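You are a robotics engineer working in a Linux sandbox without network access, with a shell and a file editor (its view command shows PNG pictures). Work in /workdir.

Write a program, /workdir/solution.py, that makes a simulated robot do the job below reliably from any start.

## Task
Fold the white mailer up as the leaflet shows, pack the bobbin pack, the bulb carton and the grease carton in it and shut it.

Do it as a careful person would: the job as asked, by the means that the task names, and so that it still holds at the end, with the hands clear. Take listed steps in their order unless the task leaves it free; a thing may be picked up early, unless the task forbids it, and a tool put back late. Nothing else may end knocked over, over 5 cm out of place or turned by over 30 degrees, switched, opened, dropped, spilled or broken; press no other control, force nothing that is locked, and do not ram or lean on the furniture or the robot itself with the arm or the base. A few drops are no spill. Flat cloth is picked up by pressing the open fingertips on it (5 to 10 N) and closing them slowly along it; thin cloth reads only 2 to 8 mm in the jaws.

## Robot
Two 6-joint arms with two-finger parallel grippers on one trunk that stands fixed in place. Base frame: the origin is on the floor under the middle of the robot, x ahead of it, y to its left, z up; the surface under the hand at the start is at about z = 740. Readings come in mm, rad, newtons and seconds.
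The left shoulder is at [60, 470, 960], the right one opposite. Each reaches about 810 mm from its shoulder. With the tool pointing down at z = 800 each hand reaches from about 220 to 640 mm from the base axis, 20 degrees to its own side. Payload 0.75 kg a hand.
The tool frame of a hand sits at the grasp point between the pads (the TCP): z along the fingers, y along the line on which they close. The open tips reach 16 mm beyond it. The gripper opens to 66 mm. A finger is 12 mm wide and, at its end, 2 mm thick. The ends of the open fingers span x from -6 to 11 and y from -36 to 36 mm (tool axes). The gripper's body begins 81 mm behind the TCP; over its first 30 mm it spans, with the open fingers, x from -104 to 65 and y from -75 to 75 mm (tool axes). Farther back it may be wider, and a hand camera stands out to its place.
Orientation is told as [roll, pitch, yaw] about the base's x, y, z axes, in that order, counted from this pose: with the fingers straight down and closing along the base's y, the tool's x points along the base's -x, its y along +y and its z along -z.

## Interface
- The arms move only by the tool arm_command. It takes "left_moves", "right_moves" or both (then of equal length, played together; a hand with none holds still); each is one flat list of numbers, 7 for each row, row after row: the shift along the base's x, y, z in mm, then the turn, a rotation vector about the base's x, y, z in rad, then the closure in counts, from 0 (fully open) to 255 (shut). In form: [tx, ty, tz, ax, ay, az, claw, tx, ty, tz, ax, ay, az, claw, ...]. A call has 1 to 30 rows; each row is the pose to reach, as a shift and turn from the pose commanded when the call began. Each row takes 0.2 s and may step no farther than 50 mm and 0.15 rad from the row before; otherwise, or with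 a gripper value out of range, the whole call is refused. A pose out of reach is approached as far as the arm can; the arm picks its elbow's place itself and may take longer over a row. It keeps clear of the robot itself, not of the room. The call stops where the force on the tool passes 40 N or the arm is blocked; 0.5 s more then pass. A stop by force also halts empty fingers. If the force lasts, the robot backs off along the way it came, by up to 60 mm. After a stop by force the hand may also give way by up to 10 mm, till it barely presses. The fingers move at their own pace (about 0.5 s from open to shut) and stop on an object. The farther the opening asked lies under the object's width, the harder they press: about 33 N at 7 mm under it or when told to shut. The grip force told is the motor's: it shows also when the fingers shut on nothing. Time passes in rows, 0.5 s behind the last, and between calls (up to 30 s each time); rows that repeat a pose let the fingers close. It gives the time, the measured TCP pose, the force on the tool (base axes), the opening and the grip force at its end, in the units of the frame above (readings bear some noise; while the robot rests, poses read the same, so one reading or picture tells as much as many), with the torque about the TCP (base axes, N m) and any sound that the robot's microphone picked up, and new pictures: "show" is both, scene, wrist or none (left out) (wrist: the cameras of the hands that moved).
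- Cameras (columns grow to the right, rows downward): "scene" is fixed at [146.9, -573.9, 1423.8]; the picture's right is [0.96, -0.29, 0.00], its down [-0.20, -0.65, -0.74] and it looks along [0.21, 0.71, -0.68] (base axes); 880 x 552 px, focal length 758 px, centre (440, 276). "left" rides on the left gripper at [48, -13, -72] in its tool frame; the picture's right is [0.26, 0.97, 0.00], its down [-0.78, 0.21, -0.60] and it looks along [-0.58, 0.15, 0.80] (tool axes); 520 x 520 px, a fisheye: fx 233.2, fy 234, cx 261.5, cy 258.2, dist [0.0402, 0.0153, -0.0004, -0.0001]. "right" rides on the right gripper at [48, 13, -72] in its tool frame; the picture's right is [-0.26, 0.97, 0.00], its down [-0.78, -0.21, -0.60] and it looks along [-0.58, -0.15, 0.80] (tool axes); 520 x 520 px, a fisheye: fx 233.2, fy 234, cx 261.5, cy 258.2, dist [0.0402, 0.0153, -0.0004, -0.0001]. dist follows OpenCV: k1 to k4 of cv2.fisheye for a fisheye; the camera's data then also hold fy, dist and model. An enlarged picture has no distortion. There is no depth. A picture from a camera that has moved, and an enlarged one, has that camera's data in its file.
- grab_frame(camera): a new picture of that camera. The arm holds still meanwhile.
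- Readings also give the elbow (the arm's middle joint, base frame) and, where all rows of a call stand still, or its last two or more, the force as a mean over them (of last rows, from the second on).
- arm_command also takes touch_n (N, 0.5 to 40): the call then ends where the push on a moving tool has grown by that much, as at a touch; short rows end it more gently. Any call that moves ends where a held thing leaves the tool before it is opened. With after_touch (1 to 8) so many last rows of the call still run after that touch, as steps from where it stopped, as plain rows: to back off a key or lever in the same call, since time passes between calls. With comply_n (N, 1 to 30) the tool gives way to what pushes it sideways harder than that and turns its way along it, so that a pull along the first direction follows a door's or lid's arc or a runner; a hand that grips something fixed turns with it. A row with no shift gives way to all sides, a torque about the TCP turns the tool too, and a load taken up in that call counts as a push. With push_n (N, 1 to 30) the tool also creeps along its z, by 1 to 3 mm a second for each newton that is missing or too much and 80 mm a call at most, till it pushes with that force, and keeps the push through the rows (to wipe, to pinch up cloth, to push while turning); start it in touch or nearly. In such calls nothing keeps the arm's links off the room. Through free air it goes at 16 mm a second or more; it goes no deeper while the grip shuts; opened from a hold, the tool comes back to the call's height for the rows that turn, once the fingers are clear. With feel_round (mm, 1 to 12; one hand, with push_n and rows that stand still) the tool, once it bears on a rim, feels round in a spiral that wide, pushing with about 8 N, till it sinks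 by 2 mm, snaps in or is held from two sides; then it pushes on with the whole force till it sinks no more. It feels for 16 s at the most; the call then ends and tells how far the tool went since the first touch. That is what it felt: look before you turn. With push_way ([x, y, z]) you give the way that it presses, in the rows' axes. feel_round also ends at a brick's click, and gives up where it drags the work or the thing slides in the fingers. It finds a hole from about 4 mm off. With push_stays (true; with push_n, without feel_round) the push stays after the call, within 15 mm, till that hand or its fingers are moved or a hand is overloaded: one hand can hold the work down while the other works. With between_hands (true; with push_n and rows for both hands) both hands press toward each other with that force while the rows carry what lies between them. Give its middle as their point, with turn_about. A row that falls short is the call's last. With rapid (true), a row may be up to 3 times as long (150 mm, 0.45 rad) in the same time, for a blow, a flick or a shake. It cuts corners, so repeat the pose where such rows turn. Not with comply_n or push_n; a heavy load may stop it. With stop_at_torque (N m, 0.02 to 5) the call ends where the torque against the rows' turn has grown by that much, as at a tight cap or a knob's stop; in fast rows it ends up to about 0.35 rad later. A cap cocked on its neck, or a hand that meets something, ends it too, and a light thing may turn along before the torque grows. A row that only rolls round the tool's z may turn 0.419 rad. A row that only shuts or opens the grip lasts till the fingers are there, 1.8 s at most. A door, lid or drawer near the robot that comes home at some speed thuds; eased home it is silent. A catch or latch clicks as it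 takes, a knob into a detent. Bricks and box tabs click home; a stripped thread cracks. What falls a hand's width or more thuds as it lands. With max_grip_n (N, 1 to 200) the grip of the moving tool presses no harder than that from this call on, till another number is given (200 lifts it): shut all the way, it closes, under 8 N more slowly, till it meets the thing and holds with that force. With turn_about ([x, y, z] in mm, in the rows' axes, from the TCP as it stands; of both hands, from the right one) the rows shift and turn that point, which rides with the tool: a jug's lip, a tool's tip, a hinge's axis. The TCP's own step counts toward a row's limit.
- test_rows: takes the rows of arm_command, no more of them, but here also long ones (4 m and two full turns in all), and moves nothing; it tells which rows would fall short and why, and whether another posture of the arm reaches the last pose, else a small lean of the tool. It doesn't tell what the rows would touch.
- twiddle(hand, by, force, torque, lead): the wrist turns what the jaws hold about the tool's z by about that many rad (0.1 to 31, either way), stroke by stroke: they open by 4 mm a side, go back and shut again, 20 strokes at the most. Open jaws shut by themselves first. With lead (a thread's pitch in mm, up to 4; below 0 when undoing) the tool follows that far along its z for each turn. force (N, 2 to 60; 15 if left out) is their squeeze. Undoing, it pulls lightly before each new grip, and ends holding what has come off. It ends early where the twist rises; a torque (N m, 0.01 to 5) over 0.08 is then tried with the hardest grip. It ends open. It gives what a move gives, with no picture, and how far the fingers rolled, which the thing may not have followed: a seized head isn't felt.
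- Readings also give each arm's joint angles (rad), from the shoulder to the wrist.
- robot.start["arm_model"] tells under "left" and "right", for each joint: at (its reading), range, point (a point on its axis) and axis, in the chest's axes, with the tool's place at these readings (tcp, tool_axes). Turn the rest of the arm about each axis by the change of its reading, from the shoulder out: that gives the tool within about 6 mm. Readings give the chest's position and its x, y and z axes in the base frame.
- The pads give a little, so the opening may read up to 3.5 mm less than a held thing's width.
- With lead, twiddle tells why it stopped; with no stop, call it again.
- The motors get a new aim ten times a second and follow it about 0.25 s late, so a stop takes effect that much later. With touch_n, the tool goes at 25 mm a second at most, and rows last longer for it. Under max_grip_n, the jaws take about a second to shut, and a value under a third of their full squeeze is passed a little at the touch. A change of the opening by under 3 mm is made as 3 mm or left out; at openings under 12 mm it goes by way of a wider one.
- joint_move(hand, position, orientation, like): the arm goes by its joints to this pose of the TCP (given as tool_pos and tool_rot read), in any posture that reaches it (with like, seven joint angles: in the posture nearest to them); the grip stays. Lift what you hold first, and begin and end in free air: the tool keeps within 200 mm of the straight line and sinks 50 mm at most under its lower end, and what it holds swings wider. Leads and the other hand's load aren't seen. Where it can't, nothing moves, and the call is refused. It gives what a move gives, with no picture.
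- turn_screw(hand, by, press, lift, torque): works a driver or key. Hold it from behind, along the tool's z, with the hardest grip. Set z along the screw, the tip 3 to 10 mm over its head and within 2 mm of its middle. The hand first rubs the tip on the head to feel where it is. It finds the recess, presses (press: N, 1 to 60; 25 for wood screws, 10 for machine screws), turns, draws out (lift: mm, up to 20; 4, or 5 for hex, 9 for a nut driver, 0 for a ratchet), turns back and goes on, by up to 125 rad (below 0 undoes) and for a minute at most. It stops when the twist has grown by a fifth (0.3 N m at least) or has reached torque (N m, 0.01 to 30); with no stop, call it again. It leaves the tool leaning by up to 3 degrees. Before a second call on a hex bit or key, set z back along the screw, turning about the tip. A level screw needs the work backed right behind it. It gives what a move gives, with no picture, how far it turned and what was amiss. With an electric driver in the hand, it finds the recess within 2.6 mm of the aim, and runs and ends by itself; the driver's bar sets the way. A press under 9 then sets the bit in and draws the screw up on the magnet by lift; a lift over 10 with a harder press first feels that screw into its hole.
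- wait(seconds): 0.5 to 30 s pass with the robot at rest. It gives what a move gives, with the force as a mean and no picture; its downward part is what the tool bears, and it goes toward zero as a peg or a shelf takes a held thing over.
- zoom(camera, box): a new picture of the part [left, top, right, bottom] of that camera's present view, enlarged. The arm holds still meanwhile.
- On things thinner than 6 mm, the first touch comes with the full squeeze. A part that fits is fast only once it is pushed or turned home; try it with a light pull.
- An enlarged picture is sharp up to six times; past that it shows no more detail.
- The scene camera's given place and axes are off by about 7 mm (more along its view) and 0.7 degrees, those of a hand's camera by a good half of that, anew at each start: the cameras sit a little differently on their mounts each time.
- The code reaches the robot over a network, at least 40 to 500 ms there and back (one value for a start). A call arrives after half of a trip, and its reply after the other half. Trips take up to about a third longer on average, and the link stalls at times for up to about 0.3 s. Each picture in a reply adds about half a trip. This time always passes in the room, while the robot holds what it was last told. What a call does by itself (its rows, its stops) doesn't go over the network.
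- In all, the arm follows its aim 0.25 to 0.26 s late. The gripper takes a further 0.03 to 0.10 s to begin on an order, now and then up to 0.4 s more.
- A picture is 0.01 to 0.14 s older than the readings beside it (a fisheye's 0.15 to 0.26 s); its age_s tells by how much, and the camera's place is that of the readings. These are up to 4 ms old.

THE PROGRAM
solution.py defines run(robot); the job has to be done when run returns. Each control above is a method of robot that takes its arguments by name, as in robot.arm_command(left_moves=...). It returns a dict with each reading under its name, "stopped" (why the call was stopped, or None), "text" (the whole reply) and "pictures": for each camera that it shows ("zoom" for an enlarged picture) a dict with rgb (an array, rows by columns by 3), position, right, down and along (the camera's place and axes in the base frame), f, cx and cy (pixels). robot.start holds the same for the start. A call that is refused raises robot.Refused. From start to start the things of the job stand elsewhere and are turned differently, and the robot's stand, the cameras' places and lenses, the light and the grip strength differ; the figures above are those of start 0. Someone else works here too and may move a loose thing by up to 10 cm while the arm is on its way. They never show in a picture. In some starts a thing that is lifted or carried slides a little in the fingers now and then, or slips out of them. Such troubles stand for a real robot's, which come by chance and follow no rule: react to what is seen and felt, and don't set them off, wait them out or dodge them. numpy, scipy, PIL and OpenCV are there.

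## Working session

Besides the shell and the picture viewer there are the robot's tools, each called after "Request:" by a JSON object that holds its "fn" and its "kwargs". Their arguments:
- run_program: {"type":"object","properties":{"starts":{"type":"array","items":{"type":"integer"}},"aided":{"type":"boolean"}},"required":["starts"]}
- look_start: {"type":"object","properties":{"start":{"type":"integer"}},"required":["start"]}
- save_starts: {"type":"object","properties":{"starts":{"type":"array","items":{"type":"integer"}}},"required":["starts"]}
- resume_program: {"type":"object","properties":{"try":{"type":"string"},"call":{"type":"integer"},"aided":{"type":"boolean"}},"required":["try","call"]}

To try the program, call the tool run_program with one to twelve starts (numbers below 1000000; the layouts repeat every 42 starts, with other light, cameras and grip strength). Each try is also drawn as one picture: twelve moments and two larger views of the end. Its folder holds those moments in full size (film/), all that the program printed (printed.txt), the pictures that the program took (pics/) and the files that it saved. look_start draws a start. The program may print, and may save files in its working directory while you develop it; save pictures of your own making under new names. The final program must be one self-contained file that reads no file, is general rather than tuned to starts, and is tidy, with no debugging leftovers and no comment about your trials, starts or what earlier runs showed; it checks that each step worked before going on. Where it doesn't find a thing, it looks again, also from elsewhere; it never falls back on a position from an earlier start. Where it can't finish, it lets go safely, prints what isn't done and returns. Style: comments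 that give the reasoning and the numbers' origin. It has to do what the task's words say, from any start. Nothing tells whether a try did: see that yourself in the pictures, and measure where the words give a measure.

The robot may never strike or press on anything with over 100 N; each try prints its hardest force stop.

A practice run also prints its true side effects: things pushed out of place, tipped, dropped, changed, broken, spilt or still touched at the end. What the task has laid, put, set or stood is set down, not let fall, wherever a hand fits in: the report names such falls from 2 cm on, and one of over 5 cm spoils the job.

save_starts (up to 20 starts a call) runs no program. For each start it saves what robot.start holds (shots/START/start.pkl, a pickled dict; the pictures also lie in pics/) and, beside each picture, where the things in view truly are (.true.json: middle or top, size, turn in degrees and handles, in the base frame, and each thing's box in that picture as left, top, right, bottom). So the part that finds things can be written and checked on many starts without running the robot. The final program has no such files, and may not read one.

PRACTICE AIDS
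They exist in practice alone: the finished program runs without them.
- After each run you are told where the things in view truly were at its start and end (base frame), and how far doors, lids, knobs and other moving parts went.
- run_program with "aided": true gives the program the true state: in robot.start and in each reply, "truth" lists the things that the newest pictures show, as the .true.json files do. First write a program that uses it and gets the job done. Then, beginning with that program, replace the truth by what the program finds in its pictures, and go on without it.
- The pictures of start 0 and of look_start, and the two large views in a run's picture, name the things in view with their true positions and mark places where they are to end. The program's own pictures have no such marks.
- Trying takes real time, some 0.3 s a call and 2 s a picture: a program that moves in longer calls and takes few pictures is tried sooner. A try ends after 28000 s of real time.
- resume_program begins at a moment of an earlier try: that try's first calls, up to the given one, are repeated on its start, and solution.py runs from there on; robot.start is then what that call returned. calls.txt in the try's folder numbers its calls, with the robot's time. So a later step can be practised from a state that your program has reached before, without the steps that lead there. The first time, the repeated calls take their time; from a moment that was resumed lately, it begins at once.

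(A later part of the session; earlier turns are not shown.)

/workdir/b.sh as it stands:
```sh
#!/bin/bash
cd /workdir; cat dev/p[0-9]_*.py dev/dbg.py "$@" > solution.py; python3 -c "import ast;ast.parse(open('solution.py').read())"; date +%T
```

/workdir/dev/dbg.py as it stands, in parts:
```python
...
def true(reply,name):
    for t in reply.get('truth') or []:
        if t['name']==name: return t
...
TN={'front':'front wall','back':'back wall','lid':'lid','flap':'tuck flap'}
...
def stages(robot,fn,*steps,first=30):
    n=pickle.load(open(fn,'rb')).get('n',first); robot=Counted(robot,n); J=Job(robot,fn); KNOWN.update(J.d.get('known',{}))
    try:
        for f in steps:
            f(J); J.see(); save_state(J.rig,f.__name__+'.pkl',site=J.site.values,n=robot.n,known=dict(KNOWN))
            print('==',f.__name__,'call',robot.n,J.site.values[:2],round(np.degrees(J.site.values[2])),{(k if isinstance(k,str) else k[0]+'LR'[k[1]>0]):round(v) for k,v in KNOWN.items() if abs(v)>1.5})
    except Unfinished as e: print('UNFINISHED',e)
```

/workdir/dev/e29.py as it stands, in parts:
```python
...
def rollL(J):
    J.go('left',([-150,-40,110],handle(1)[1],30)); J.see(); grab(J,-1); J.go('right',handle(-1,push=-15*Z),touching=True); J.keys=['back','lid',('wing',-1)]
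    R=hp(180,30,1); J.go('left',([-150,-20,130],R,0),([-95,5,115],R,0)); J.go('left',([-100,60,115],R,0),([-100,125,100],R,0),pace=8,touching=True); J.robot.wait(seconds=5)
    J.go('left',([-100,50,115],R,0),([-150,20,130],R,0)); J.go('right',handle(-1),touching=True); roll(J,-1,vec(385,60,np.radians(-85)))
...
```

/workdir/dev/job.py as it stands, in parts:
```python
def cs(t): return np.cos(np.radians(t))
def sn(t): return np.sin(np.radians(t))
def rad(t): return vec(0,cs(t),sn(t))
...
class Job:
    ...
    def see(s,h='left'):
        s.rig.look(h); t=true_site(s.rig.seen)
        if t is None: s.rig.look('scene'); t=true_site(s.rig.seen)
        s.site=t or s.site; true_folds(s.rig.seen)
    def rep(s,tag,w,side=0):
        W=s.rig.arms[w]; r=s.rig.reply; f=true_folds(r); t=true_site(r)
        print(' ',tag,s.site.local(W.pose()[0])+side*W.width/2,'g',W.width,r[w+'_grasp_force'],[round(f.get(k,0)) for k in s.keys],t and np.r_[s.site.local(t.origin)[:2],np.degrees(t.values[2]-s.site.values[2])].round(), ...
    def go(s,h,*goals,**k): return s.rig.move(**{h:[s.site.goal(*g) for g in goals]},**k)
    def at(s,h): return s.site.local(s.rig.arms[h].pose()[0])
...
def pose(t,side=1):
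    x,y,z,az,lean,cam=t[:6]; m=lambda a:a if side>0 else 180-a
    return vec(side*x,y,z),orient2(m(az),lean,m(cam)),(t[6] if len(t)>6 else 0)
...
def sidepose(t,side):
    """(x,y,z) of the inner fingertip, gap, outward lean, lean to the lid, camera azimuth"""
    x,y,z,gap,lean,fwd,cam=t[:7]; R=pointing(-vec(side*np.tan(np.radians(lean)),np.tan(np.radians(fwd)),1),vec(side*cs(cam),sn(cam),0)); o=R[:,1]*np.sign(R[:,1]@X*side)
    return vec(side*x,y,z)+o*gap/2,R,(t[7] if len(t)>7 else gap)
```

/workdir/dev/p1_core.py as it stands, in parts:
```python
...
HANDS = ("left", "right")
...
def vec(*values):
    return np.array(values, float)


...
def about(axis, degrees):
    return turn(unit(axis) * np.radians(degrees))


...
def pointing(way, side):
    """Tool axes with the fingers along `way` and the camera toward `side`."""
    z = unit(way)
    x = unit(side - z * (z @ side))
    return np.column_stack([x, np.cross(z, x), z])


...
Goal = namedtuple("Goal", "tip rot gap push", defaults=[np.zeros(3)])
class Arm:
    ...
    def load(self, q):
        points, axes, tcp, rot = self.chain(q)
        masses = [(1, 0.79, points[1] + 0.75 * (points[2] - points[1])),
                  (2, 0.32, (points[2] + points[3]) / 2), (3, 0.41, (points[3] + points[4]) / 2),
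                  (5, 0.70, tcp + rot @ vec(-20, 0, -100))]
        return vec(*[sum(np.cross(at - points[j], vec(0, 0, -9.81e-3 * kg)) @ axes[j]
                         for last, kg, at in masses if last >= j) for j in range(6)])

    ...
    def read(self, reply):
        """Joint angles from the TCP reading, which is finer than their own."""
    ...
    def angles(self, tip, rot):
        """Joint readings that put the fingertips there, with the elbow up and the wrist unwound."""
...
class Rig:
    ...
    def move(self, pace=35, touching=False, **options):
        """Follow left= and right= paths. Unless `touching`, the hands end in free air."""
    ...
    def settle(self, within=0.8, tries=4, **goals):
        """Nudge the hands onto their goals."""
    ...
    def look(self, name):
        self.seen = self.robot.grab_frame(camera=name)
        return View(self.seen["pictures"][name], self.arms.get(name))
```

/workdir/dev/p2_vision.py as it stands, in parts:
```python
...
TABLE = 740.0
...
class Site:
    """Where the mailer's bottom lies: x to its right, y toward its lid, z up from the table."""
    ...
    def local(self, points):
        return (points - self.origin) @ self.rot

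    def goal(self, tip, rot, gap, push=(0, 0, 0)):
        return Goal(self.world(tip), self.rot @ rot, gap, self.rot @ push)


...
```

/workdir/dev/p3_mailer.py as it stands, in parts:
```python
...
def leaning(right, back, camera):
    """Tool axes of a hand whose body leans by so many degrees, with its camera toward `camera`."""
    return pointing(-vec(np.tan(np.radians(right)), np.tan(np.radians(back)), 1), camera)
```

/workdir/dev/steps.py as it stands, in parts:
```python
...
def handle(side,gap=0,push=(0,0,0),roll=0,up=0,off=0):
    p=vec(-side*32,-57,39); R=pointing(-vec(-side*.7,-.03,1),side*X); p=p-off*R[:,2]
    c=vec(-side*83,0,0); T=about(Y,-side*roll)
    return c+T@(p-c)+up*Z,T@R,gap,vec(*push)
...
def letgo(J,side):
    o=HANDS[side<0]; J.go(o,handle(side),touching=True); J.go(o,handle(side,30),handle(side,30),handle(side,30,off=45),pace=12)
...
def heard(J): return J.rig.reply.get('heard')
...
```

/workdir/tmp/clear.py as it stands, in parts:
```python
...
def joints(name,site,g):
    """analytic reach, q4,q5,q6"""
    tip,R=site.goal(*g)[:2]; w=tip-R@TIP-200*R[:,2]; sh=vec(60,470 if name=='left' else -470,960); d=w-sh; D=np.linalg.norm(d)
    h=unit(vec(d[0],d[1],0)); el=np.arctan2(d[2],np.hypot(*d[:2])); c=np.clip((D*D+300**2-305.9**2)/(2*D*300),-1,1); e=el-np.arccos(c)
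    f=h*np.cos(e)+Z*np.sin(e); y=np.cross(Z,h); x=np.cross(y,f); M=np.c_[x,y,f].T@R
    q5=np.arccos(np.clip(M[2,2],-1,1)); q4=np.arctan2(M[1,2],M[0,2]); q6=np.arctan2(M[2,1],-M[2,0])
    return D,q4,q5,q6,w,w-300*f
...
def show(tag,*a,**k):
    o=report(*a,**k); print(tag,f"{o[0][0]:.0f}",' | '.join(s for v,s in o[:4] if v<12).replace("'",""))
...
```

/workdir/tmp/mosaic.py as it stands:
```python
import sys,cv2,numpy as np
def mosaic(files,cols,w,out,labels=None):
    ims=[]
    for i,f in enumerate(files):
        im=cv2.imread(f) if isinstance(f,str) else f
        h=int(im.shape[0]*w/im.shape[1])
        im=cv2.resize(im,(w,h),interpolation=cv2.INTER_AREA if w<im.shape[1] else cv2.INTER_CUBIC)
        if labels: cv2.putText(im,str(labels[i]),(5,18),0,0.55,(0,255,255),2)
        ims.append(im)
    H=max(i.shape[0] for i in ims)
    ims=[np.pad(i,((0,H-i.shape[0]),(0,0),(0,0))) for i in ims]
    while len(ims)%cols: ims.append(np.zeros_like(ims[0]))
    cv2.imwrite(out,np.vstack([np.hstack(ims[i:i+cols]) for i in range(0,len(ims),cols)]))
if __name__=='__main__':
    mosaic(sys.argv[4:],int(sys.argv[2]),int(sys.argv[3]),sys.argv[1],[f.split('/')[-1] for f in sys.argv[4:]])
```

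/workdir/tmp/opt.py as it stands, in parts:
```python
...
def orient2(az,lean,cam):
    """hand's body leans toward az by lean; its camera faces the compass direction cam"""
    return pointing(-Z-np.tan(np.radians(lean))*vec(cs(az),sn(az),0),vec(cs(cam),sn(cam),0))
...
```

Request:
{"fn": "resume_program", "kwargs": {"try": "064_start39", "call": 217, "aided": true}}

```text
start 39: the program ran to its end; ended at 606 s after 41 calls; force stops 0; side effects: parcel front is still touched; picture: runs/066_start39/film.png
truly, at the start (base frame, mm): white mailer middle [320.0, 115.0, 741.0], turned -90.0 degrees; bobbin pack middle [511.0, -94.0, 748.0], turned -104.0 degrees; white mailer inside top [324.0, 115.0, 743.0], turned -90.0 degrees; bulb carton middle [423.0, -125.0, 753.0], turned 169.0 degrees; grease carton middle [324.0, -195.0, 750.0], turned -52.0 degrees; white mailer left back ear middle [399.0, 219.0, 741.0], turned to 0.0 degrees (shut 90.0, open 0.0); white mailer back wall middle [400.0, 115.0, 741.0], turned to -0.0 degrees (shut 90.0, open 0.0); white mailer left outer wall middle [319.0, 225.0, 741.0], turned to -0.0 degrees (shut 90.0, open 0.0); white mailer left lid wing middle [480.0, 207.0, 741.0], turned to 0.0 degrees (shut 90.0, open 0.0); white mailer left wall top middle [319.0, 255.0, 741.0], turned to 0.0 degrees (shut 90.0, open 0.0); white mailer lid middle [479.0, 115.0, 741.0], turned to -0.0 degrees (shut 90.0, open 0.0); white mailer left inner wall middle [319.0, 284.0, 741.0], turned to 0.0 degrees (shut 90.0, open 0.0); white mailer left front ear middle [240.0, 218.0, 741.0], turned to -0.0 degrees (shut 90.0, open 0.0); white mailer front wall middle [239.0, 115.0, 741.0], turned to -0.0 degrees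 (shut 90.0, open 0.0); white mailer right back ear middle [399.0, 12.0, 741.0], turned to 0.0 degrees (shut 90.0, open 0.0); white mailer right lid wing middle [480.0, 24.0, 741.0], turned to 0.0 degrees (shut 90.0, open 0.0)
truly, at the end (base frame, mm): white mailer middle [380.0, 56.0, 743.0], turned -85.0 degrees; bobbin pack middle [511.0, -94.0, 748.0], turned -104.0 degrees; white mailer inside top [384.0, 57.0, 745.0], turned -85.0 degrees; bulb carton middle [424.0, -128.0, 753.0], turned 169.0 degrees; grease carton middle [324.0, -195.0, 750.0], turned -52.0 degrees; white mailer right front ear middle [356.0, -26.0, 768.0], turned to 89.4 degrees (shut 90.0, open 0.0); white mailer front wall middle [325.0, 51.0, 768.0], turned to 89.0 degrees (shut 90.0, open 0.0); white mailer left inner wall middle [371.0, 145.0, 796.0], turned to 62.5 degrees (shut 90.0, open 0.0); white mailer right wall top middle [386.0, -24.0, 796.0], turned to 86.7 degrees (shut 90.0, open 0.0); white mailer right inner wall middle [386.0, -20.0, 771.0], turned to 92.5 degrees (shut 90.0, open 0.0); white mailer right outer wall middle [387.0, -27.0, 770.0], turned to 89.5 degrees (shut 90.0, open 0.0); white mailer left wall top middle [369.0, 171.0, 788.0], turned to 55.3 degrees (shut 90.0, open 0.0); white mailer left front ear middle [341.0, 135.0, 768.0], turned to 85.7 degrees (shut 90.0, open 0.0); white mailer left outer wall middle [371.0, 156.0, 764.0], turned to 51.5 degrees (shut 90.0, open 0.0); white mailer left lid wing middle [424.0, 152.0, 851.0], turned to 5.5 degrees (shut 90.0, open 0.0); white mailer right back ear middle [418.0, -21.0, 770.0], turned to 89.4 degrees (shut 90.0, open 0.0)
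truly, parts that move: white mailer left back ear turns from 90 (shut) to 0 (open) degrees: 0 at the start, 0 to 90.7 on the way, 85.1 at the end; white mailer back wall turns from 90 (shut) to 0 (open) degrees: -0 at the start, -0 to 90.7 on the way, 88.1 at the end; white mailer left outer wall turns from 90 (shut) to 0 (open) degrees: -0 at the start, -0 to 90.6 on the way, 51.5 at the end; white mailer left lid wing turns from 90 (shut) to 0 (open) degrees: 0 at the start, -5.9 to 41.6 on the way, 5.5 at the end; white mailer left wall top turns from 90 (shut) to 0 (open) degrees: 0 at the start, 0 to 99.5 on the way, 55.3 at the end; white mailer lid turns from 90 (shut) to 0 (open) degrees: -0 at the start, -0.1 to 1.4 on the way, -0 at the end; white mailer left inner wall turns from 90 (shut) to 0 (open) degrees: 0 at the start, 0 to 109.6 on the way, 62.5 at the end; white mailer left front ear turns from 90 (shut) to 0 (open) degrees: -0 at the start, -0 to 90.3 on the way, 85.7 at the end
  pinch [ 32.4 -55.4  38.2] g 2.6 33.4 [] [ 1. -0.  0.] 
  1 [-174.6  -14.4   37.4] g 0.0 25.8 [90, 91, 1, 1, 1, 42] [ 7. -4. -1.] 
  2 [-154.1  -14.4   50.1] g 0.0 25.5 [90, 91, 36, 8, 7, 5] [ 6. -3. -1.] 
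  in [-74.3 -12.9  52.5] g 57.6 0.1 [89, 88, 91, 58, 6, 6] [0. 1. 0.] 
  in [-44.9 -17.3  49. ] g 45.4 0.0 [89, 88, 90, 84, 8, 6] [0. 1. 0.] 
  in [-45.3 -17.7  40. ] g 42.2 0.0 [89, 88, 90, 99, 10, 6] [0. 1. 0.] 
  in [-50.3 -17.   27.9] g 34.9 1.5 [89, 88, 90, 100, 34, 6] [0. 0. 0.] 
  in [-55.6 -17.5  14.2] g 30.1 0.9 [89, 88, 90, 99, 53, 6] [0. 0. 0.] 
== rollL call 249 [383.  53.] -86 {'front': 89, 'back': 88, 'front earL': 90, 'back earL': 90, 'outerL': 90, 'topL': 99, 'innerL': 53, 'back earR': 89, 'outerR': 89, 'topR': 87, 'innerR': 92, 'wingL': 6, 'front earR': 90}
  sq12 [-75.2 -19.4  13.9] g 22.7 14.6 [89, 88, 89, 95, 66, 6] [-1. -1.  0.] 
None [ 4.7 -8.5 -5.9] [-1.  -3.3 11.2]
  sq12 [-75.6 -19.5  14. ] g 22.1 13.0 [89, 88, 89, 93, 69, 6] [-1. -1.  0.] 
None [ 4.  -7.9 -5.5] [-1.  -3.6 12.3]
  sq15 [-78.5 -19.8  14.2] g 16.6 12.5 [89, 88, 89, 78, 91, 6] [-1. -1.  1.] 
None [ 5.7 -7.8 -5.7] [-1.  -2.9 11.7]
  sq18 [-82.3 -19.6  14.4] g 8.6 12.2 [89, 88, 90, 71, 109, 6] [-1. -1.  1.] 
None [ 4.8 -8.3 -6.5] [-1.3 -2.1 11.4]
  sq21 [-83.2 -21.2  14.5] g 8.6 16.2 [89, 88, 90, 71, 109, 6] [-2. -2.  1.] 
None [ 1.3 -3.1 -9.7] [-0.9 -2.4 11.3]
  sq24 [-83.7 -21.2  15.8] g 8.6 16.0 [89, 88, 90, 71, 109, 6] [-3. -2.  1.] 
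None [  3.2  -4.9 -10.7] [-0.6 -2.2 11.3]
  sq27 [-83.9 -20.9  17.8] g 8.6 16.5 [89, 88, 90, 70, 110, 6] [-3. -2.  1.] 
None [  3.4  -4.7 -12.3] [-1.4 -2.3 11.6]
  free [-81.6 -32.5  83.8] g 29.4 0.1 [89, 88, 52, 55, 62, 6] [-3. -3.  1.] 
== squeeze call 258 [380.  56.] -85 {'front': 89, 'back': 88, 'front earL': 86, 'back earL': 85, 'outerL': 52, 'topL': 55, 'innerL': 62, 'back earR': 89, 'outerR': 90, 'topR': 87, 'innerR': 92, 'wingL': 6, 'front earR': 89}
```

```bash
cd /workdir && cp runs/066_start39/rollL.pkl dev/ && cat > dev/e30.py <<'EOF'
def squeeze(J,side=-1):
    w=HANDS[side>0]; o=HANDS[side<0]; J.keys=['front','back',('outer',side),('top',side),('inner',side)]; W=J.rig.arms[w]
    def tell(t): J.rep(t,w); print('     ',[true(J.rig.reply,'white mailer '+TN[k]) and true(J.rig.reply,'white mailer '+TN[k])['now'] for k in J.keys[3:]],heard(J),W.force)
    for z in (12,16,19,22,25):
        g=sidepose((75,-20,z,10,0,-11,90),side)
        J.go(w,*[(g[0],g[1],0)]*4,touching=True,max_grip_n=15); tell('sq%d'%z)
        if W.width<11: break
    p=J.at(w); g=(p,g[1])
    for F,N in ((5,15),(15,15),(25,15),(15,8),(10,4),(8,2)): J.go(w,*[(g[0],g[1],0,-F*Z)]*4,touching=True,max_grip_n=N); tell((F,N))
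    J.go(w,(g[0],g[1],0),touching=True)
    J.go(w,(g[0],g[1],30),(g[0],g[1],30),(g[0]-60*g[1][:,2],g[1],30),pace=10,max_grip_n=200); tell('free')
def run(robot): stages(robot,'/workdir/dev/rollL.pkl',squeeze)
EOF
./b.sh dev/job.py dev/steps.py dev/e30.py
```

```text
03:15:59
```

Request:
{"fn": "resume_program", "kwargs": {"try": "066_start39", "call": 249, "aided": true}}

```text
start 39: the program ran to its end; ended at 611 s after 11 calls; force stops 0; side effects: parcel front is still touched; picture: runs/067_start39/film.png
truly, at the start (base frame, mm): white mailer middle [320.0, 115.0, 741.0], turned -90.0 degrees; bobbin pack middle [511.0, -94.0, 748.0], turned -104.0 degrees; white mailer inside top [324.0, 115.0, 743.0], turned -90.0 degrees; bulb carton middle [423.0, -125.0, 753.0], turned 169.0 degrees; grease carton middle [324.0, -195.0, 750.0], turned -52.0 degrees; white mailer left back ear middle [399.0, 219.0, 741.0], turned to 0.0 degrees (shut 90.0, open 0.0); white mailer back wall middle [400.0, 115.0, 741.0], turned to -0.0 degrees (shut 90.0, open 0.0); white mailer left outer wall middle [319.0, 225.0, 741.0], turned to -0.0 degrees (shut 90.0, open 0.0); white mailer left lid wing middle [480.0, 207.0, 741.0], turned to 0.0 degrees (shut 90.0, open 0.0); white mailer left wall top middle [319.0, 255.0, 741.0], turned to 0.0 degrees (shut 90.0, open 0.0); white mailer lid middle [479.0, 115.0, 741.0], turned to -0.0 degrees (shut 90.0, open 0.0); white mailer left inner wall middle [319.0, 284.0, 741.0], turned to 0.0 degrees (shut 90.0, open 0.0); white mailer left front ear middle [240.0, 218.0, 741.0], turned to -0.0 degrees (shut 90.0, open 0.0); white mailer front wall middle [239.0, 115.0, 741.0], turned to -0.0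 degrees (shut 90.0, open 0.0); white mailer right back ear middle [399.0, 12.0, 741.0], turned to 0.0 degrees (shut 90.0, open 0.0); white mailer right lid wing middle [480.0, 24.0, 741.0], turned to 0.0 degrees (shut 90.0, open 0.0)
truly, at the end (base frame, mm): white mailer middle [381.0, 55.0, 742.0], turned -85.0 degrees; bobbin pack middle [511.0, -94.0, 748.0], turned -104.0 degrees; white mailer inside top [385.0, 56.0, 744.0], turned -85.0 degrees; bulb carton middle [424.0, -128.0, 753.0], turned 169.0 degrees; grease carton middle [324.0, -195.0, 750.0], turned -52.0 degrees; white mailer right front ear middle [357.0, -27.0, 767.0], turned to 89.4 degrees (shut 90.0, open 0.0); white mailer left wall top middle [374.0, 135.0, 796.0], turned to 80.6 degrees (shut 90.0, open 0.0); white mailer front wall middle [327.0, 51.0, 768.0], turned to 88.8 degrees (shut 90.0, open 0.0); white mailer left front ear middle [343.0, 133.0, 767.0], turned to 89.5 degrees (shut 90.0, open 0.0); white mailer right wall top middle [388.0, -25.0, 795.0], turned to 86.7 degrees (shut 90.0, open 0.0); white mailer right inner wall middle [388.0, -21.0, 769.0], turned to 92.5 degrees (shut 90.0, open 0.0); white mailer left inner wall middle [374.0, 132.0, 770.0], turned to 98.5 degrees (shut 90.0, open 0.0); white mailer left outer wall middle [374.0, 139.0, 769.0], turned to 89.5 degrees (shut 90.0, open 0.0); white mailer right outer wall middle [388.0, -28.0, 769.0], turned to 89.5 degrees (shut 90.0, open 0.0); white mailer left back ear middle [405.0, 138.0, 768.0], turned to 89.5 degrees (shut 90.0, open 0.0); white mailer left lid wing middle [426.0, 151.0, 849.0], turned to 5.5 degrees (shut 90.0, open 0.0)
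truly, parts that move: white mailer left back ear turns from 90 (shut) to 0 (open) degrees: 0 at the start, 0 to 90.7 on the way, 89.5 at the end; white mailer back wall turns from 90 (shut) to 0 (open) degrees: -0 at the start, -0 to 90.7 on the way, 89 at the end; white mailer left outer wall turns from 90 (shut) to 0 (open) degrees: -0 at the start, -0 to 90.6 on the way, 89.5 at the end; white mailer left lid wing turns from 90 (shut) to 0 (open) degrees: 0 at the start, -5.9 to 41.6 on the way, 5.5 at the end; white mailer left wall top turns from 90 (shut) to 0 (open) degrees: 0 at the start, 0 to 99.5 on the way, 80.6 at the end; white mailer lid turns from 90 (shut) to 0 (open) degrees: -0 at the start, -0.1 to 1.4 on the way, 1.4 at the end; white mailer left inner wall turns from 90 (shut) to 0 (open) degrees: 0 at the start, 0 to 108.8 on the way, 98.5 at the end; white mailer left front ear turns from 90 (shut) to 0 (open) degrees: -0 at the start, -0 to 90.3 on the way, 89.5 at the end
  sq12 [-75.9 -19.4  13.5] g 21.8 12.8 [89, 88, 89, 92, 71] [-1. -1.  1.] 
      [91.6, 70.7] None [  5.3 -10.1  -4.9]
  sq16 [-81.9 -20.4  14.2] g 10.2 9.5 [89, 88, 90, 70, 109] [-2. -1.  1.] 
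      [69.5, 108.6] None [ 2.9 -5.1 -2.7]
  (5, 15) [-82.6 -20.1  14. ] g 8.6 15.8 [89, 88, 90, 71, 109] [-2. -1.  1.] 
      [71.4, 108.8] None [ 4.3 -6.5  1.4]
  (15, 15) [-82.7 -19.7  13.3] g 8.6 15.9 [88, 88, 90, 73, 107] [-2. -1.  1.] 
      [73.3, 106.9] None [-0.6  0.6 13.9]
  (25, 15) [-82.8 -19.7  12.6] g 8.6 16.2 [88, 88, 90, 78, 102] [-2. -1.  1.] 
      [78.0, 102.3] None [ 0.8 -3.1 17.3]
  (15, 8) [-83.  -20.1  11.4] g 9.0 7.7 [88, 89, 90, 80, 100] [-2. -1.  1.] 
      [80.4, 100.0] click, click [-0.4 -1.  10.8]
  (10, 4) [-83.1 -20.9  10.3] g 9.3 3.8 [88, 89, 90, 80, 100] [-2. -1.  1.] 
      [80.4, 100.0] None [-0.1  0.5  5.2]
  (8, 2) [-83.3 -21.   10.3] g 9.3 4.4 [88, 89, 90, 80, 100] [-2. -2.  1.] 
      [80.4, 100.0] None [-0.2 -2.6  4. ]
  free [-82.2 -32.3  71.5] g 30.1 0.0 [89, 89, 90, 81, 98] [-2. -2.  1.] 
      [80.6, 98.5] None [ 1.3 -2.1 -4.6]
== squeeze call 260 [381.  55.] -85 {'front': 89, 'back': 89, 'front earL': 90, 'back earL': 90, 'outerL': 90, 'topL': 81, 'innerL': 98, 'back earR': 90, 'outerR': 90, 'topR': 87, 'innerR': 92, 'wingL': 6, 'front earR': 89}
```

```bash
cd /workdir && cp runs/067_start39/squeeze.pkl dev/ && python3 - <<'EOF'
import json,glob
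for f in sorted(glob.glob('shots/39/pics/*scene.true.json')):
    d=json.load(open(f))
    for t in (d if isinstance(d,list) else d.get('things',d)):
        if 'carton' in t['name'] or 'pack' in t['name'] or 'inside' in t['name']: print(t)
EOF
cat > tmp/s21.py <<'EOF'
from opt import *
f={'front':89,'back':89}
for s_ in(-1,1):
    for k in('front ear','back ear','outer','top','inner'): f[k,s_]=90
def place(x,tilt,lean,w,z=13): return vec(x,4,z),about(Y,-np.sign(x)*tilt)@leaning(0,-lean,Y),w
for site in(Site(385,55,np.radians(-85)),Site(385,70,np.radians(-60)),Site(385,70,np.radians(-45))):
    print(site.values)
    for h in HANDS:
        for x,w,t in((0,54,0),(44,33,10),(-44,33,10)):
            for lean in (20,28): show(f'{h} {x} {lean}',h,site,place(x,t,lean,w),f,cartons=False)
EOF
cd tmp && python3 s21.py
```

```text
{'name': 'bobbin pack', 'centre': [511.0, -94.0, 748.0], 'size': [48.0, 70.0, 17.0], 'yaw': -104.0, 'tilt': 0, 'foot_top_z': [740.0, 757.0], 'box': [389, 193, 448, 230]}
{'name': 'white mailer inside', 'top': [324.0, 115.0, 743.0], 'size': [122.0, 81.0], 'yaw': -90.0}
{'name': 'bulb carton', 'centre': [423.0, -125.0, 753.0], 'size': [26.0, 62.0, 26.0], 'yaw': 169.0, 'tilt': 0, 'foot_top_z': [740.0, 766.0], 'box': [464, 190, 503, 230]}
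{'name': 'grease carton', 'centre': [324.0, -195.0, 750.0], 'size': [28.0, 80.0, 20.0], 'yaw': -52.0, 'tilt': 0, 'foot_top_z': [740.0, 760.0], 'box': [536, 188, 596, 217]}
[385.   55.   -1.5]
left 0 20 6 f+@63-front:13 | eye@88-lid:20
left 0 28 -4 f+@63-front:3
left 44 20 -4 f+@45-(inner, 1):0 | f+@48-(top, 1):1 | f-@69-front:8 | f+@42-(front ear, 1):5
left 44 28 -7 f-@66-front:0 | f+@54-(top, 1):0 | f+@51-(inner, 1):0 | f+@48-(front ear, 1):2
left -44 20 -4 f-@45-(inner, -1):0 | f-@48-(top, -1):1 | f+@69-front:8 | f-@42-(front ear, -1):5
left -44 28 -7 f+@66-front:0 | f-@54-(top, -1):0 | f-@51-(inner, -1):0 | f-@48-(front ear, -1):2
right 0 20 4 reach:577 | f+@63-front:13 | eye@88-lid:20
right 0 28 -4 f+@63-front:3 | reach:564
right 44 20 -4 f+@45-(inner, 1):0 | f+@48-(top, 1):1 | f-@69-front:8 | f+@42-(front ear, 1):5
right 44 28 -7 f-@66-front:0 | f+@54-(top, 1):0 | f+@51-(inner, 1):0 | f+@48-(front ear, 1):2
right -44 20 -4 f-@45-(inner, -1):0 | f-@48-(top, -1):1 | reach:585 | f+@69-front:8
right -44 28 -7 f+@66-front:0 | f-@54-(top, -1):0 | f-@51-(inner, -1):0 | f-@48-(front ear, -1):2
[385.  70.  -1.]
left 0 20 6 f+@63-front:13 | eye@88-lid:20
left 0 28 -4 f+@63-front:3
left 44 20 -4 f+@45-(inner, 1):0 | f+@48-(top, 1):1 | f-@69-front:8 | f+@42-(front ear, 1):5
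left 44 28 -7 f-@66-front:0 | f+@54-(top, 1):0 | f+@51-(inner, 1):0 | f+@48-(front ear, 1):2
left -44 20 -4 f-@45-(inner, -1):0 | f-@48-(top, -1):1 | f+@69-front:8 | f-@42-(front ear, -1):5
left -44 28 -7 f+@66-front:0 | f-@54-(top, -1):0 | f-@51-(inner, -1):0 | f-@48-(front ear, -1):2
right 0 20 6 f+@63-front:13 | reach:568 | eye@88-lid:20
right 0 28 -4 f+@63-front:3
right 44 20 -4 f+@45-(inner, 1):0 | f+@48-(top, 1):1 | f-@69-front:8 | f+@42-(front ear, 1):5
right 44 28 -7 f-@66-front:0 | f+@54-(top, 1):0 | f+@51-(inner, 1):0 | f+@48-(front ear, 1):2
right -44 20 -4 f-@45-(inner, -1):0 | f-@48-(top, -1):1 | f+@69-front:8 | f-@42-(front ear, -1):5
right -44 28 -7 f+@66-front:0 | f-@54-(top, -1):0 | f-@51-(inner, -1):0 | f-@48-(front ear, -1):2
[385.   70.   -0.8]
left 0 20 6 f+@63-front:13 | eye@88-lid:20
left 0 28 -4 f+@63-front:3
left 44 20 -4 f+@45-(inner, 1):0 | f+@48-(top, 1):1 | f-@69-front:8 | f+@42-(front ear, 1):5
left 44 28 -7 f-@66-front:0 | f+@54-(top, 1):0 | f+@51-(inner, 1):0 | f+@48-(front ear, 1):2
left -44 20 -4 f-@45-(inner, -1):0 | f-@48-(top, -1):1 | f+@69-front:8 | f-@42-(front ear, -1):5
left -44 28 -7 f+@66-front:0 | f-@54-(top, -1):0 | f-@51-(inner, -1):0 | f-@48-(front ear, -1):2
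right 0 20 3 q6:-2.80 | f+@63-front:13 | eye@88-lid:20
right 0 28 -4 f+@63-front:3 | q6:-2.68 | q5:0.59
right 44 20 -4 f+@45-(inner, 1):0 | f+@48-(top, 1):1 | f-@69-front:8 | f+@42-(front ear, 1):5
right 44 28 -7 f-@66-front:0 | f+@54-(top, 1):0 | f+@51-(inner, 1):0 | f+@48-(front ear, 1):2
right -44 20 -4 f-@45-(inner, -1):0 | f-@48-(top, -1):1 | q6:-2.87 | f+@69-front:8
right -44 28 -7 f+@66-front:0 | f-@54-(top, -1):0 | f-@51-(inner, -1):0 | f-@48-(front ear, -1):2
```

```bash
cd /workdir && cat > dev/e31.py <<'EOF'
def seatL(J,side=-1):
    w=HANDS[side>0]; J.keys=['front','back',('outer',side),('top',side),('inner',side)]
    R=pointing(-Z,vec(side*cs(50),sn(50),0)); P=lambda z,F=0:(vec(side*77,-18,z),R,0,-F*Z)
    J.go(w,P(75)); J.see(w); J.go(w,P(64)); J.rig.settle(**{w:J.site.goal(*P(64))})
    J.go(w,P(57,30),touching=True); J.rep(30,w); J.go(w,P(57),P(90),([-150,-30,130],R,0),([-230,-30,130],R,30))
    J.go('right',handle(-1,up=5),touching=True); J.site=Site(385,70,np.radians(-62)); J.go('right',handle(-1,up=5),pace=12,touching=True); letgo(J,-1)
def pack(J):
    h='right'; W=J.rig.arms[h]; J.rig.look('scene'); T={t['name'].split()[0]:t for t in J.rig.seen['truth'] if 'carton' in t['name'] or 'pack' in t['name']}
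    T={**{'bobbin':dict(centre=[511,-94,748],yaw=-104,size=[48,70,17]),'bulb':dict(centre=[424,-128,753],yaw=169,size=[26,62,26]),'grease':dict(centre=[324,-195,750],yaw=-52,size=[28,80,20])},**T}
    p,R=W.pose(); J.rig.move(right=Goal(vec(*p[:2],TABLE+130),R,66))
    for n,x,tilt,z in (('bobbin',1,0,7),('grease',-44,15,9),('bulb',45,-15,13)):
        t=T[n]; w=t['size'][0]; u=vec(-sn(t['yaw']),cs(t['yaw']),0); c=vec(*t['centre'][:2],TABLE+z); best=None
        for s in(1,-1):
            R=pointing(-Z+s*u*np.tan(np.radians(17)),s*u)
            try: q=W.angles(c,R); W.angles(c+110*Z,R)
            except Unfinished: continue
            k=min(abs(q[4]),.6)+min(3.05-abs(q[5]),.5)+.01*s*u[0]
            if best is None or k>best[0]: best=k,R,q
        _,R,q=best; g=min(66,w+24)
        J.rig.move(right=[Goal(c+110*Z,R,g),Goal(c+25*Z,R,g)],max_grip_n=20); J.rig.move(right=Goal(c,R,g),pace=10); J.rig.settle(right=Goal(c,R,g))
        J.rig.move(right=[Goal(c,R,0)]*5); print(n,np.round(q,1),W.width,W.pose()[0]-c)
        Rp=about(Y,tilt)@leaning(0,-17,Y); P=lambda dz,gap=0:(vec(x,4,3+z+dz+abs(sn(tilt))*w/2)+np.sign(x)*X*(-.12*dz if tilt else 0),Rp,gap)
        J.rig.move(right=[Goal(c+110*Z,R,0)]); J.go(h,(vec(x,-25,115),Rp,0),P(65)); J.see(h); J.go(h,P(60),P(25),pace=15); J.rig.settle(right=J.site.goal(*P(25))); J.go(h,P(1),pace=8); J.rep('down',h)
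        J.go(h,*[P(1,w+5)]*3); J.go(h,P(50,w+5),(vec(x*.8,-25,115),Rp,w+5),pace=15); J.see(h); t=true(J.rig.seen,T[n]['name']) if 'name' in T[n] else None
        print('  ',[(t['name'][:4],J.site.local(vec(*t['centre'])),round(t['yaw']-np.degrees(J.site.values[2])),t['tilt']) for t in J.rig.seen['truth'] if ('carton' in t['name'] or 'pack' in t['name']) and abs(J.site.local(vec(*t['centre']))[0])<80])
def run(robot): stages(robot,'/workdir/dev/squeeze.pkl',seatL,pack)
EOF
./b.sh dev/job.py dev/steps.py dev/e31.py
```

```text
03:23:04
```

Request:
{"fn": "resume_program", "kwargs": {"try": "067_start39", "call": 260, "aided": true}}

```text
start 39: the program ran to its end; ended at 744 s after 74 calls; force stops 0; side effects: none; picture: runs/068_start39/film.png
truly, at the start (base frame, mm): white mailer middle [320.0, 115.0, 741.0], turned -90.0 degrees; bobbin pack middle [511.0, -94.0, 748.0], turned -104.0 degrees; white mailer inside top [324.0, 115.0, 743.0], turned -90.0 degrees; bulb carton middle [423.0, -125.0, 753.0], turned 169.0 degrees; grease carton middle [324.0, -195.0, 750.0], turned -52.0 degrees; white mailer left back ear middle [399.0, 219.0, 741.0], turned to 0.0 degrees (shut 90.0, open 0.0); white mailer back wall middle [400.0, 115.0, 741.0], turned to -0.0 degrees (shut 90.0, open 0.0); white mailer left outer wall middle [319.0, 225.0, 741.0], turned to -0.0 degrees (shut 90.0, open 0.0); white mailer left lid wing middle [480.0, 207.0, 741.0], turned to 0.0 degrees (shut 90.0, open 0.0); white mailer left wall top middle [319.0, 255.0, 741.0], turned to 0.0 degrees (shut 90.0, open 0.0); white mailer lid middle [479.0, 115.0, 741.0], turned to -0.0 degrees (shut 90.0, open 0.0); white mailer left inner wall middle [319.0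, 284.0, 741.0], turned to 0.0 degrees (shut 90.0, open 0.0); white mailer left front ear middle [240.0, 218.0, 741.0], turned to -0.0 degrees (shut 90.0, open 0.0); white mailer front wall middle [239.0, 115.0, 741.0], turned to -0.0 degrees (shut 90.0, open 0.0); white mailer right back ear middle [399.0, 12.0, 741.0], turned to 0.0 degrees (shut 90.0, open 0.0); white mailer right lid wing middle [480.0, 24.0, 741.0], turned to 0.0 degrees (shut 90.0, open 0.0)
truly, at the end (base frame, mm): white mailer middle [381.0, 67.0, 741.0], turned -62.0 degrees; bobbin pack middle [386.0, 67.0, 751.0], turned -60.0 degrees; white mailer inside top [384.0, 69.0, 743.0], turned -62.0 degrees; bulb carton middle [410.0, 28.0, 756.0], turned 117.0 degrees; grease carton middle [360.0, 107.0, 753.0], turned 119.0 degrees; white mailer right wall top middle [419.0, -4.0, 795.0], turned to 86.7 degrees (shut 90.0, open 0.0); white mailer lid middle [429.0, 93.0, 847.0], turned to 0.0 degrees (shut 90.0, open 0.0); white mailer front wall middle [333.0, 41.0, 768.0], turned to 89.2 degrees (shut 90.0, open 0.0); white mailer right front ear middle [392.0, -18.0, 767.0], turned to 89.5 degrees (shut 90.0, open 0.0); white mailer right lid wing middle [472.0, 13.0, 848.0], turned to 0.1 degrees (shut 90.0, open 0.0); white mailer right inner wall middle [417.0, 0.0, 769.0], turned to 92.6 degrees (shut 90.0, open 0.0); white mailer right outer wall middle [420.0, -7.0, 768.0], turned to 89.5 degrees (shut 90.0, open 0.0); white mailer tuck flap middle [430.0, 93.0, 922.0], turned to 0.0 degrees (shut 90.0, open 0.0); white mailer left lid wing middle [384.0, 172.0, 848.0], turned to 5.4 degrees (shut 90.0, open 0.0); white mailer back wall middle [428.0, 93.0, 768.0], turned to 89.4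 degrees (shut 90.0, open 0.0); white mailer left wall top middle [343.0, 138.0, 795.0], turned to 87.9 degrees (shut 90.0, open 0.0)
truly, parts that move: white mailer left back ear turns from 90 (shut) to 0 (open) degrees: 0 at the start, 0 to 89.9 on the way, 89.5 at the end; white mailer back wall turns from 90 (shut) to 0 (open) degrees: -0 at the start, -0 to 89.4 on the way, 89.4 at the end; white mailer left outer wall turns from 90 (shut) to 0 (open) degrees: -0 at the start, -0 to 90.4 on the way, 89.5 at the end; white mailer left lid wing turns from 90 (shut) to 0 (open) degrees: 0 at the start, 0 to 5.5 on the way, 5.4 at the end; white mailer left wall top turns from 90 (shut) to 0 (open) degrees: 0 at the start, 0 to 99.2 on the way, 87.9 at the end; white mailer lid turns from 90 (shut) to 0 (open) degrees: -0 at the start, -0 to -0 on the way, 0 at the end; white mailer left inner wall turns from 90 (shut) to 0 (open) degrees: 0 at the start, 0 to 108.8 on the way, 91.3 at the end; white mailer left front ear turns from 90 (shut) to 0 (open) degrees: -0 at the start, -0 to 89.9 on the way, 89.4 at the end
  30 [-77.8 -18.5  54.1] g 0.0 26.1 [88, 89, 90, 89, 91] [0. 0. 0.] 
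== seatL call 273 [382.  67.] -63 {'front': 89, 'back': 89, 'front earL': 89, 'back earL': 90, 'outerL': 90, 'topL': 89, 'innerL': 91, 'back earR': 90, 'outerR': 90, 'topR': 87, 'innerR': 93, 'wingL': 5, 'front earR': 89}
bobbin [ 0.8  1.   1.  -0.4  1.  -2. ] 46.7 [-0.5 -0.8 -2. ]
  down [-2.6  6.  21.6] g 46.4 18.1 [89, 89, 90, 88, 91] [0. 0. 0.] 
   [('bobb', array([ 2.3,  4.4, 11. ]), 1, 0)]
grease [ 0.8  0.7  1.7 -0.   1.1  0.1] 27.2 [1.2 0.2 0. ]
  down [-45.3   6.   24.4] g 27.2 18.5 [89, 89, 90, 88, 91] [0. 0. 0.] 
   [('bobb', array([ 2.3,  4.4, 11. ]), 2, 0), ('grea', array([-45.2,   0.2,  13. ]), 181, 0)]
bulb [0.7 0.7 1.7 0.3 0.6 2.2] 24.6 [-2.3 -1.6 -0.2]
  down [44.7  6.6 26.5] g 24.6 17.9 [89, 89, 90, 88, 91] [0. 0. 0.] 
   [('bobb', array([ 2.3,  4.4, 11. ]), 2, 0), ('bulb', array([48. ,  7.3, 16. ]), 179, 0), ('grea', array([-45.2,   0.2,  13. ]), 181, 0)]
== pack call 334 [381.  67.] -62 {'front': 89, 'back': 89, 'front earL': 89, 'back earL': 90, 'outerL': 90, 'topL': 88, 'innerL': 91, 'back earR': 90, 'outerR': 90, 'topR': 87, 'innerR': 93, 'wingL': 5, 'front earR': 90}
```

```bash
cd /workdir && cp runs/068_start39/pack.pkl runs/068_start39/seatL.pkl dev/ && ls runs/068_start39/pics/*.png && python3 tmp/mosaic.py tmp/m.png 4 400 $(ls runs/068_start39/pics/*right.png | tail -6) $(ls runs/068_start39/pics/*scene.png | tail -1) $(ls runs/068_start39/film/* | tail -1)
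```

```text
runs/068_start39/pics/311_left.png
runs/068_start39/pics/313_left.png
runs/068_start39/pics/325_left.png
runs/068_start39/pics/326_scene.png
runs/068_start39/pics/334_right.png
runs/068_start39/pics/342_right.png
runs/068_start39/pics/354_right.png
runs/068_start39/pics/363_right.png
runs/068_start39/pics/378_right.png
runs/068_start39/pics/388_right.png
runs/068_start39/pics/389_left.png
```

View /workdir/tmp/m.png

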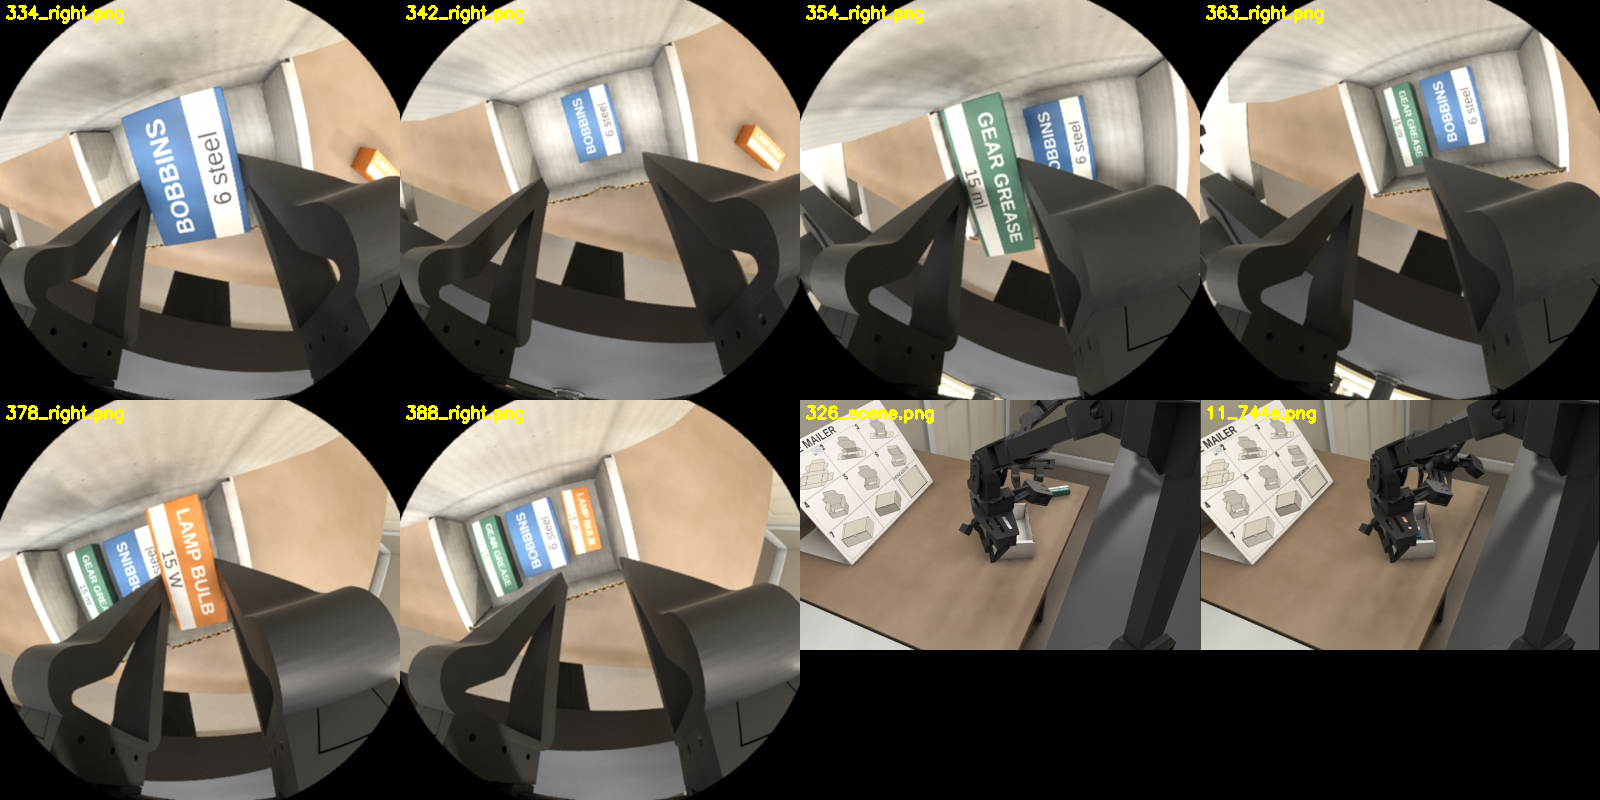

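```bash
cd /workdir && cat > dev/lid.py <<'EOF'
def crest(side,gap=0,fold=0,push=0,off=0):
    """pinch on the flap by the hand of `side`"""
    R=pointing(-vec(side*.85,0,1),-side*X); p=vec(0,54,180)-off*R[:,2]; c=vec(0,54,159); T=about(X,fold)
    return c+T@(p-c),T@R,gap,-push*Z
def wingpose(side,a,r=34,off=0):
    az=np.interp(a,(0,150),(20,-15)); b=vec(side*cs(az)*cs(28),sn(az)*cs(28),sn(28)); d=vec(side*cs(a),-sn(a),0); n=vec(side*sn(a),cs(a),0)
    R=pointing(-b,-Y); return vec(side*72.3,54,105)+r*d+n*(1.5+5.2*abs(n@R[:,0]))+off*b,R,0
def backstop(off=0):
    R=orient2(135,48,200); return vec(0,59+off,42+off),R,0
def onflap(th,ph,l=30,off=0):
    a=90+th+ph; p=vec(0,54,54.5)+104.5*rad(90+th)+l*rad(a)+(3+off)*rad(a-90)
    return p,leaning(35,-np.interp(th+ph,(100,175),(0,33)),-X),0
EOF
cat > tmp/s22.py <<'EOF'
from opt import *
exec(open('/workdir/dev/lid.py').read())
f={'front':89,'back':89}
for s_ in(-1,1):
    for k in('front ear','back ear','outer','top','inner'): f[k,s_]=90
for site in(Site(381,67,np.radians(-62)),Site(385,60,np.radians(-90))):
    print(site.values)
    for side in(1,-1):
        w,o=HANDS[side>0],HANDS[side<0]; H=crest(-side,3)
        show(f'crest {o} {np.round(joints(o,site,H)[:4],1)}',o,site,H,f,skip=['flap'],cartons=False)
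        for a in(-10,40,90,130,155): g=wingpose(side,a); show(f' wing {a} {np.round(joints(w,site,g)[:4],1)}',w,site,g,{**f,('wing',side):max(a,0)},other=H,cartons=False)
    F2={**f,('wing',1):93,('wing',-1):93}; B=backstop(); show(f'stop {np.round(joints("left",site,B)[:4],1)}','left',site,B,F2,cartons=False)
    for a in(30,60,100): g=crest(1,3,a); show(f' fold {a} {np.round(joints("right",site,g)[:4],1)}','right',site,g,{**F2,'flap':a},other=B,skip=['flap'],cartons=False)
    for th,ph in((0,50),(30,55),(58,58),(58,85),(59,112),(75,104)): g=onflap(th,ph); show(f' shut {th} {ph} {np.round(joints("right",site,g)[:4],1)}','right',site,g,{**F2,'flap':ph,'lid':th},other=B,cartons=False)
EOF
cd tmp && python3 s22.py
```

```text
[381.   67.   -1.1]
crest left [412.6  -0.6   0.4  -2.3] 3 q5:0.44
 wing -10 [670.7   1.1   1.8   0. ] -43 reach:671 | f+@15-(wing, 1):6
 wing 40 [610.2   1.1   1.7   0. ] -13 reach:610 | f+@15-(wing, 1):6
 wing 90 [557.8   1.2   1.3  -0.3] 9 f+@15-(wing, 1):9
 wing 130 [535.3   1.3   1.1  -0.4] 6 f+@15-(wing, 1):7
 wing 155 [531.6   1.3   1.   -0.5] 3 f+@15-(wing, 1):4 | f+@45-lid:10
crest right [629.1   0.7   1.5   1.9] -22 reach:629
 wing -10 [319.5  -1.7   0.9   0.8] 5 f-@15-(wing, -1):6
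 wing 40 [275.3  -2.1   0.8   1.1] 5 f-@15-(wing, -1):6
 wing 90 [267.5  -2.6   0.7   1.3] -17 q4:-2.58 | f-@15-(wing, -1):9
 wing 130 [279.3  -2.9   0.7   1.6] -39 q4:-2.95 | f-@15-(wing, -1):7
 wing 155 [290.   -3.1   0.6   1.7] -48 q4:-3.11 | f-@15-(wing, -1):4 | f-@45-lid:10
stop [478.4  -1.1   1.    0.8] -14 rail@120-flap:0 | rail@110-lid:1 | rail@110-(wing, -1):10 | f-@15-back:2
 fold 30 [538.7   0.8   0.7   1.3] -6 other:27
 fold 60 [468.    2.1   0.4  -0.4] -4 other:31 | q5:0.40 | q4:2.10
 fold 100 [456.5   2.8   1.1  -1.5] -31 q4:2.81 | rail@120-(top, 1):6 | rail@120-front:7 | rail@120-(inner, 1):8
 shut 0 50 [617.1   0.6   1.6   2. ] -16 reach:617 | f-@21-flap:0 | other:39
 shut 30 55 [555.    0.6   1.2   1.7] 4 f-@15-flap:5
 shut 58 58 [495.7   0.7   0.8   1.5] 3 f+@15-flap:4
 shut 58 85 [469.8   0.8   0.6   1.3] 2 f+@15-flap:3 | f+@42-lid:12 | q5:0.56
 shut 59 112 [449.5   1.    0.3   1. ] -7 q5:0.29 | f+@42-flap:5 | f+@39-lid:5
 shut 75 104 [439.1   1.4   0.2   0.6] -11 q5:0.22 | f+@42-flap:1 | f+@39-lid:2 | f-@15-front:3
[385.   60.   -1.6]
crest left [480.4  -0.8   0.9  -1.8] 24 
 wing -10 [521.2   1.2   1.2  -0.3] 5 f+@15-(wing, 1):6
 wing 40 [466.1   1.4   1.   -0.5] 5 f+@15-(wing, 1):6
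 wing 90 [434.7   1.7   0.8  -0.7] 9 f+@15-(wing, 1):9
 wing 130 [429.7   1.9   0.6  -0.8] 6 f+@15-(wing, 1):7
 wing 155 [434.3   2.    0.5  -0.9] 3 f+@15-(wing, 1):4 | f+@45-lid:10 | q5:0.53
crest right [556.4   0.6   0.9   2.1] 14 
 wing -10 [476.2  -1.1   1.3   0.5] 5 f-@15-(wing, -1):6
 wing 40 [416.8  -1.3   1.1   0.7] 5 f-@15-(wing, -1):6
 wing 90 [373.7  -1.6   0.9   0.9] 9 f-@15-(wing, -1):9
 wing 130 [360.3  -1.8   0.8   1. ] 6 f-@15-(wing, -1):7
 wing 155 [361.5  -2.    0.7   1.1] 3 f-@15-(wing, -1):4 | f-@45-lid:10
stop [582.1  -0.8   1.5   0.7] -14 rail@120-flap:0 | rail@110-lid:1 | rail@110-(wing, -1):10 | f-@15-back:2
 fold 30 [492.8   0.3   0.3   2.1] -6 other:27 | q5:0.31
 fold 60 [447.2  -2.4   0.4  -1.8] -4 other:31 | q4:-2.37 | q5:0.38
 fold 100 [445.6  -2.7   1.1  -1.9] -25 q4:-2.72 | rail@120-(top, 1):6 | rail@120-front:7 | rail@120-(inner, 1):8
 shut 0 50 [556.8   0.5   1.    2.2] -2 f-@21-flap:0 | other:39
 shut 30 55 [512.8   0.5   0.8   2.2] 4 f-@15-flap:5
 shut 58 58 [474.    0.5   0.5   2.2] 3 f+@15-flap:4 | q5:0.46
 shut 58 85 [462.    0.1   0.3   2.5] -7 q5:0.28 | f+@15-flap:3 | f+@42-lid:12
 shut 59 112 [457.1  -0.9   0.3  -2.9] -9 q5:0.25 | q6:-2.90 | f+@42-flap:5 | f+@39-lid:5
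 shut 75 104 [453.4  -1.3   0.3  -2.5] -9 q5:0.25 | f+@42-flap:1 | f+@39-lid:2 | f-@15-front:3
```

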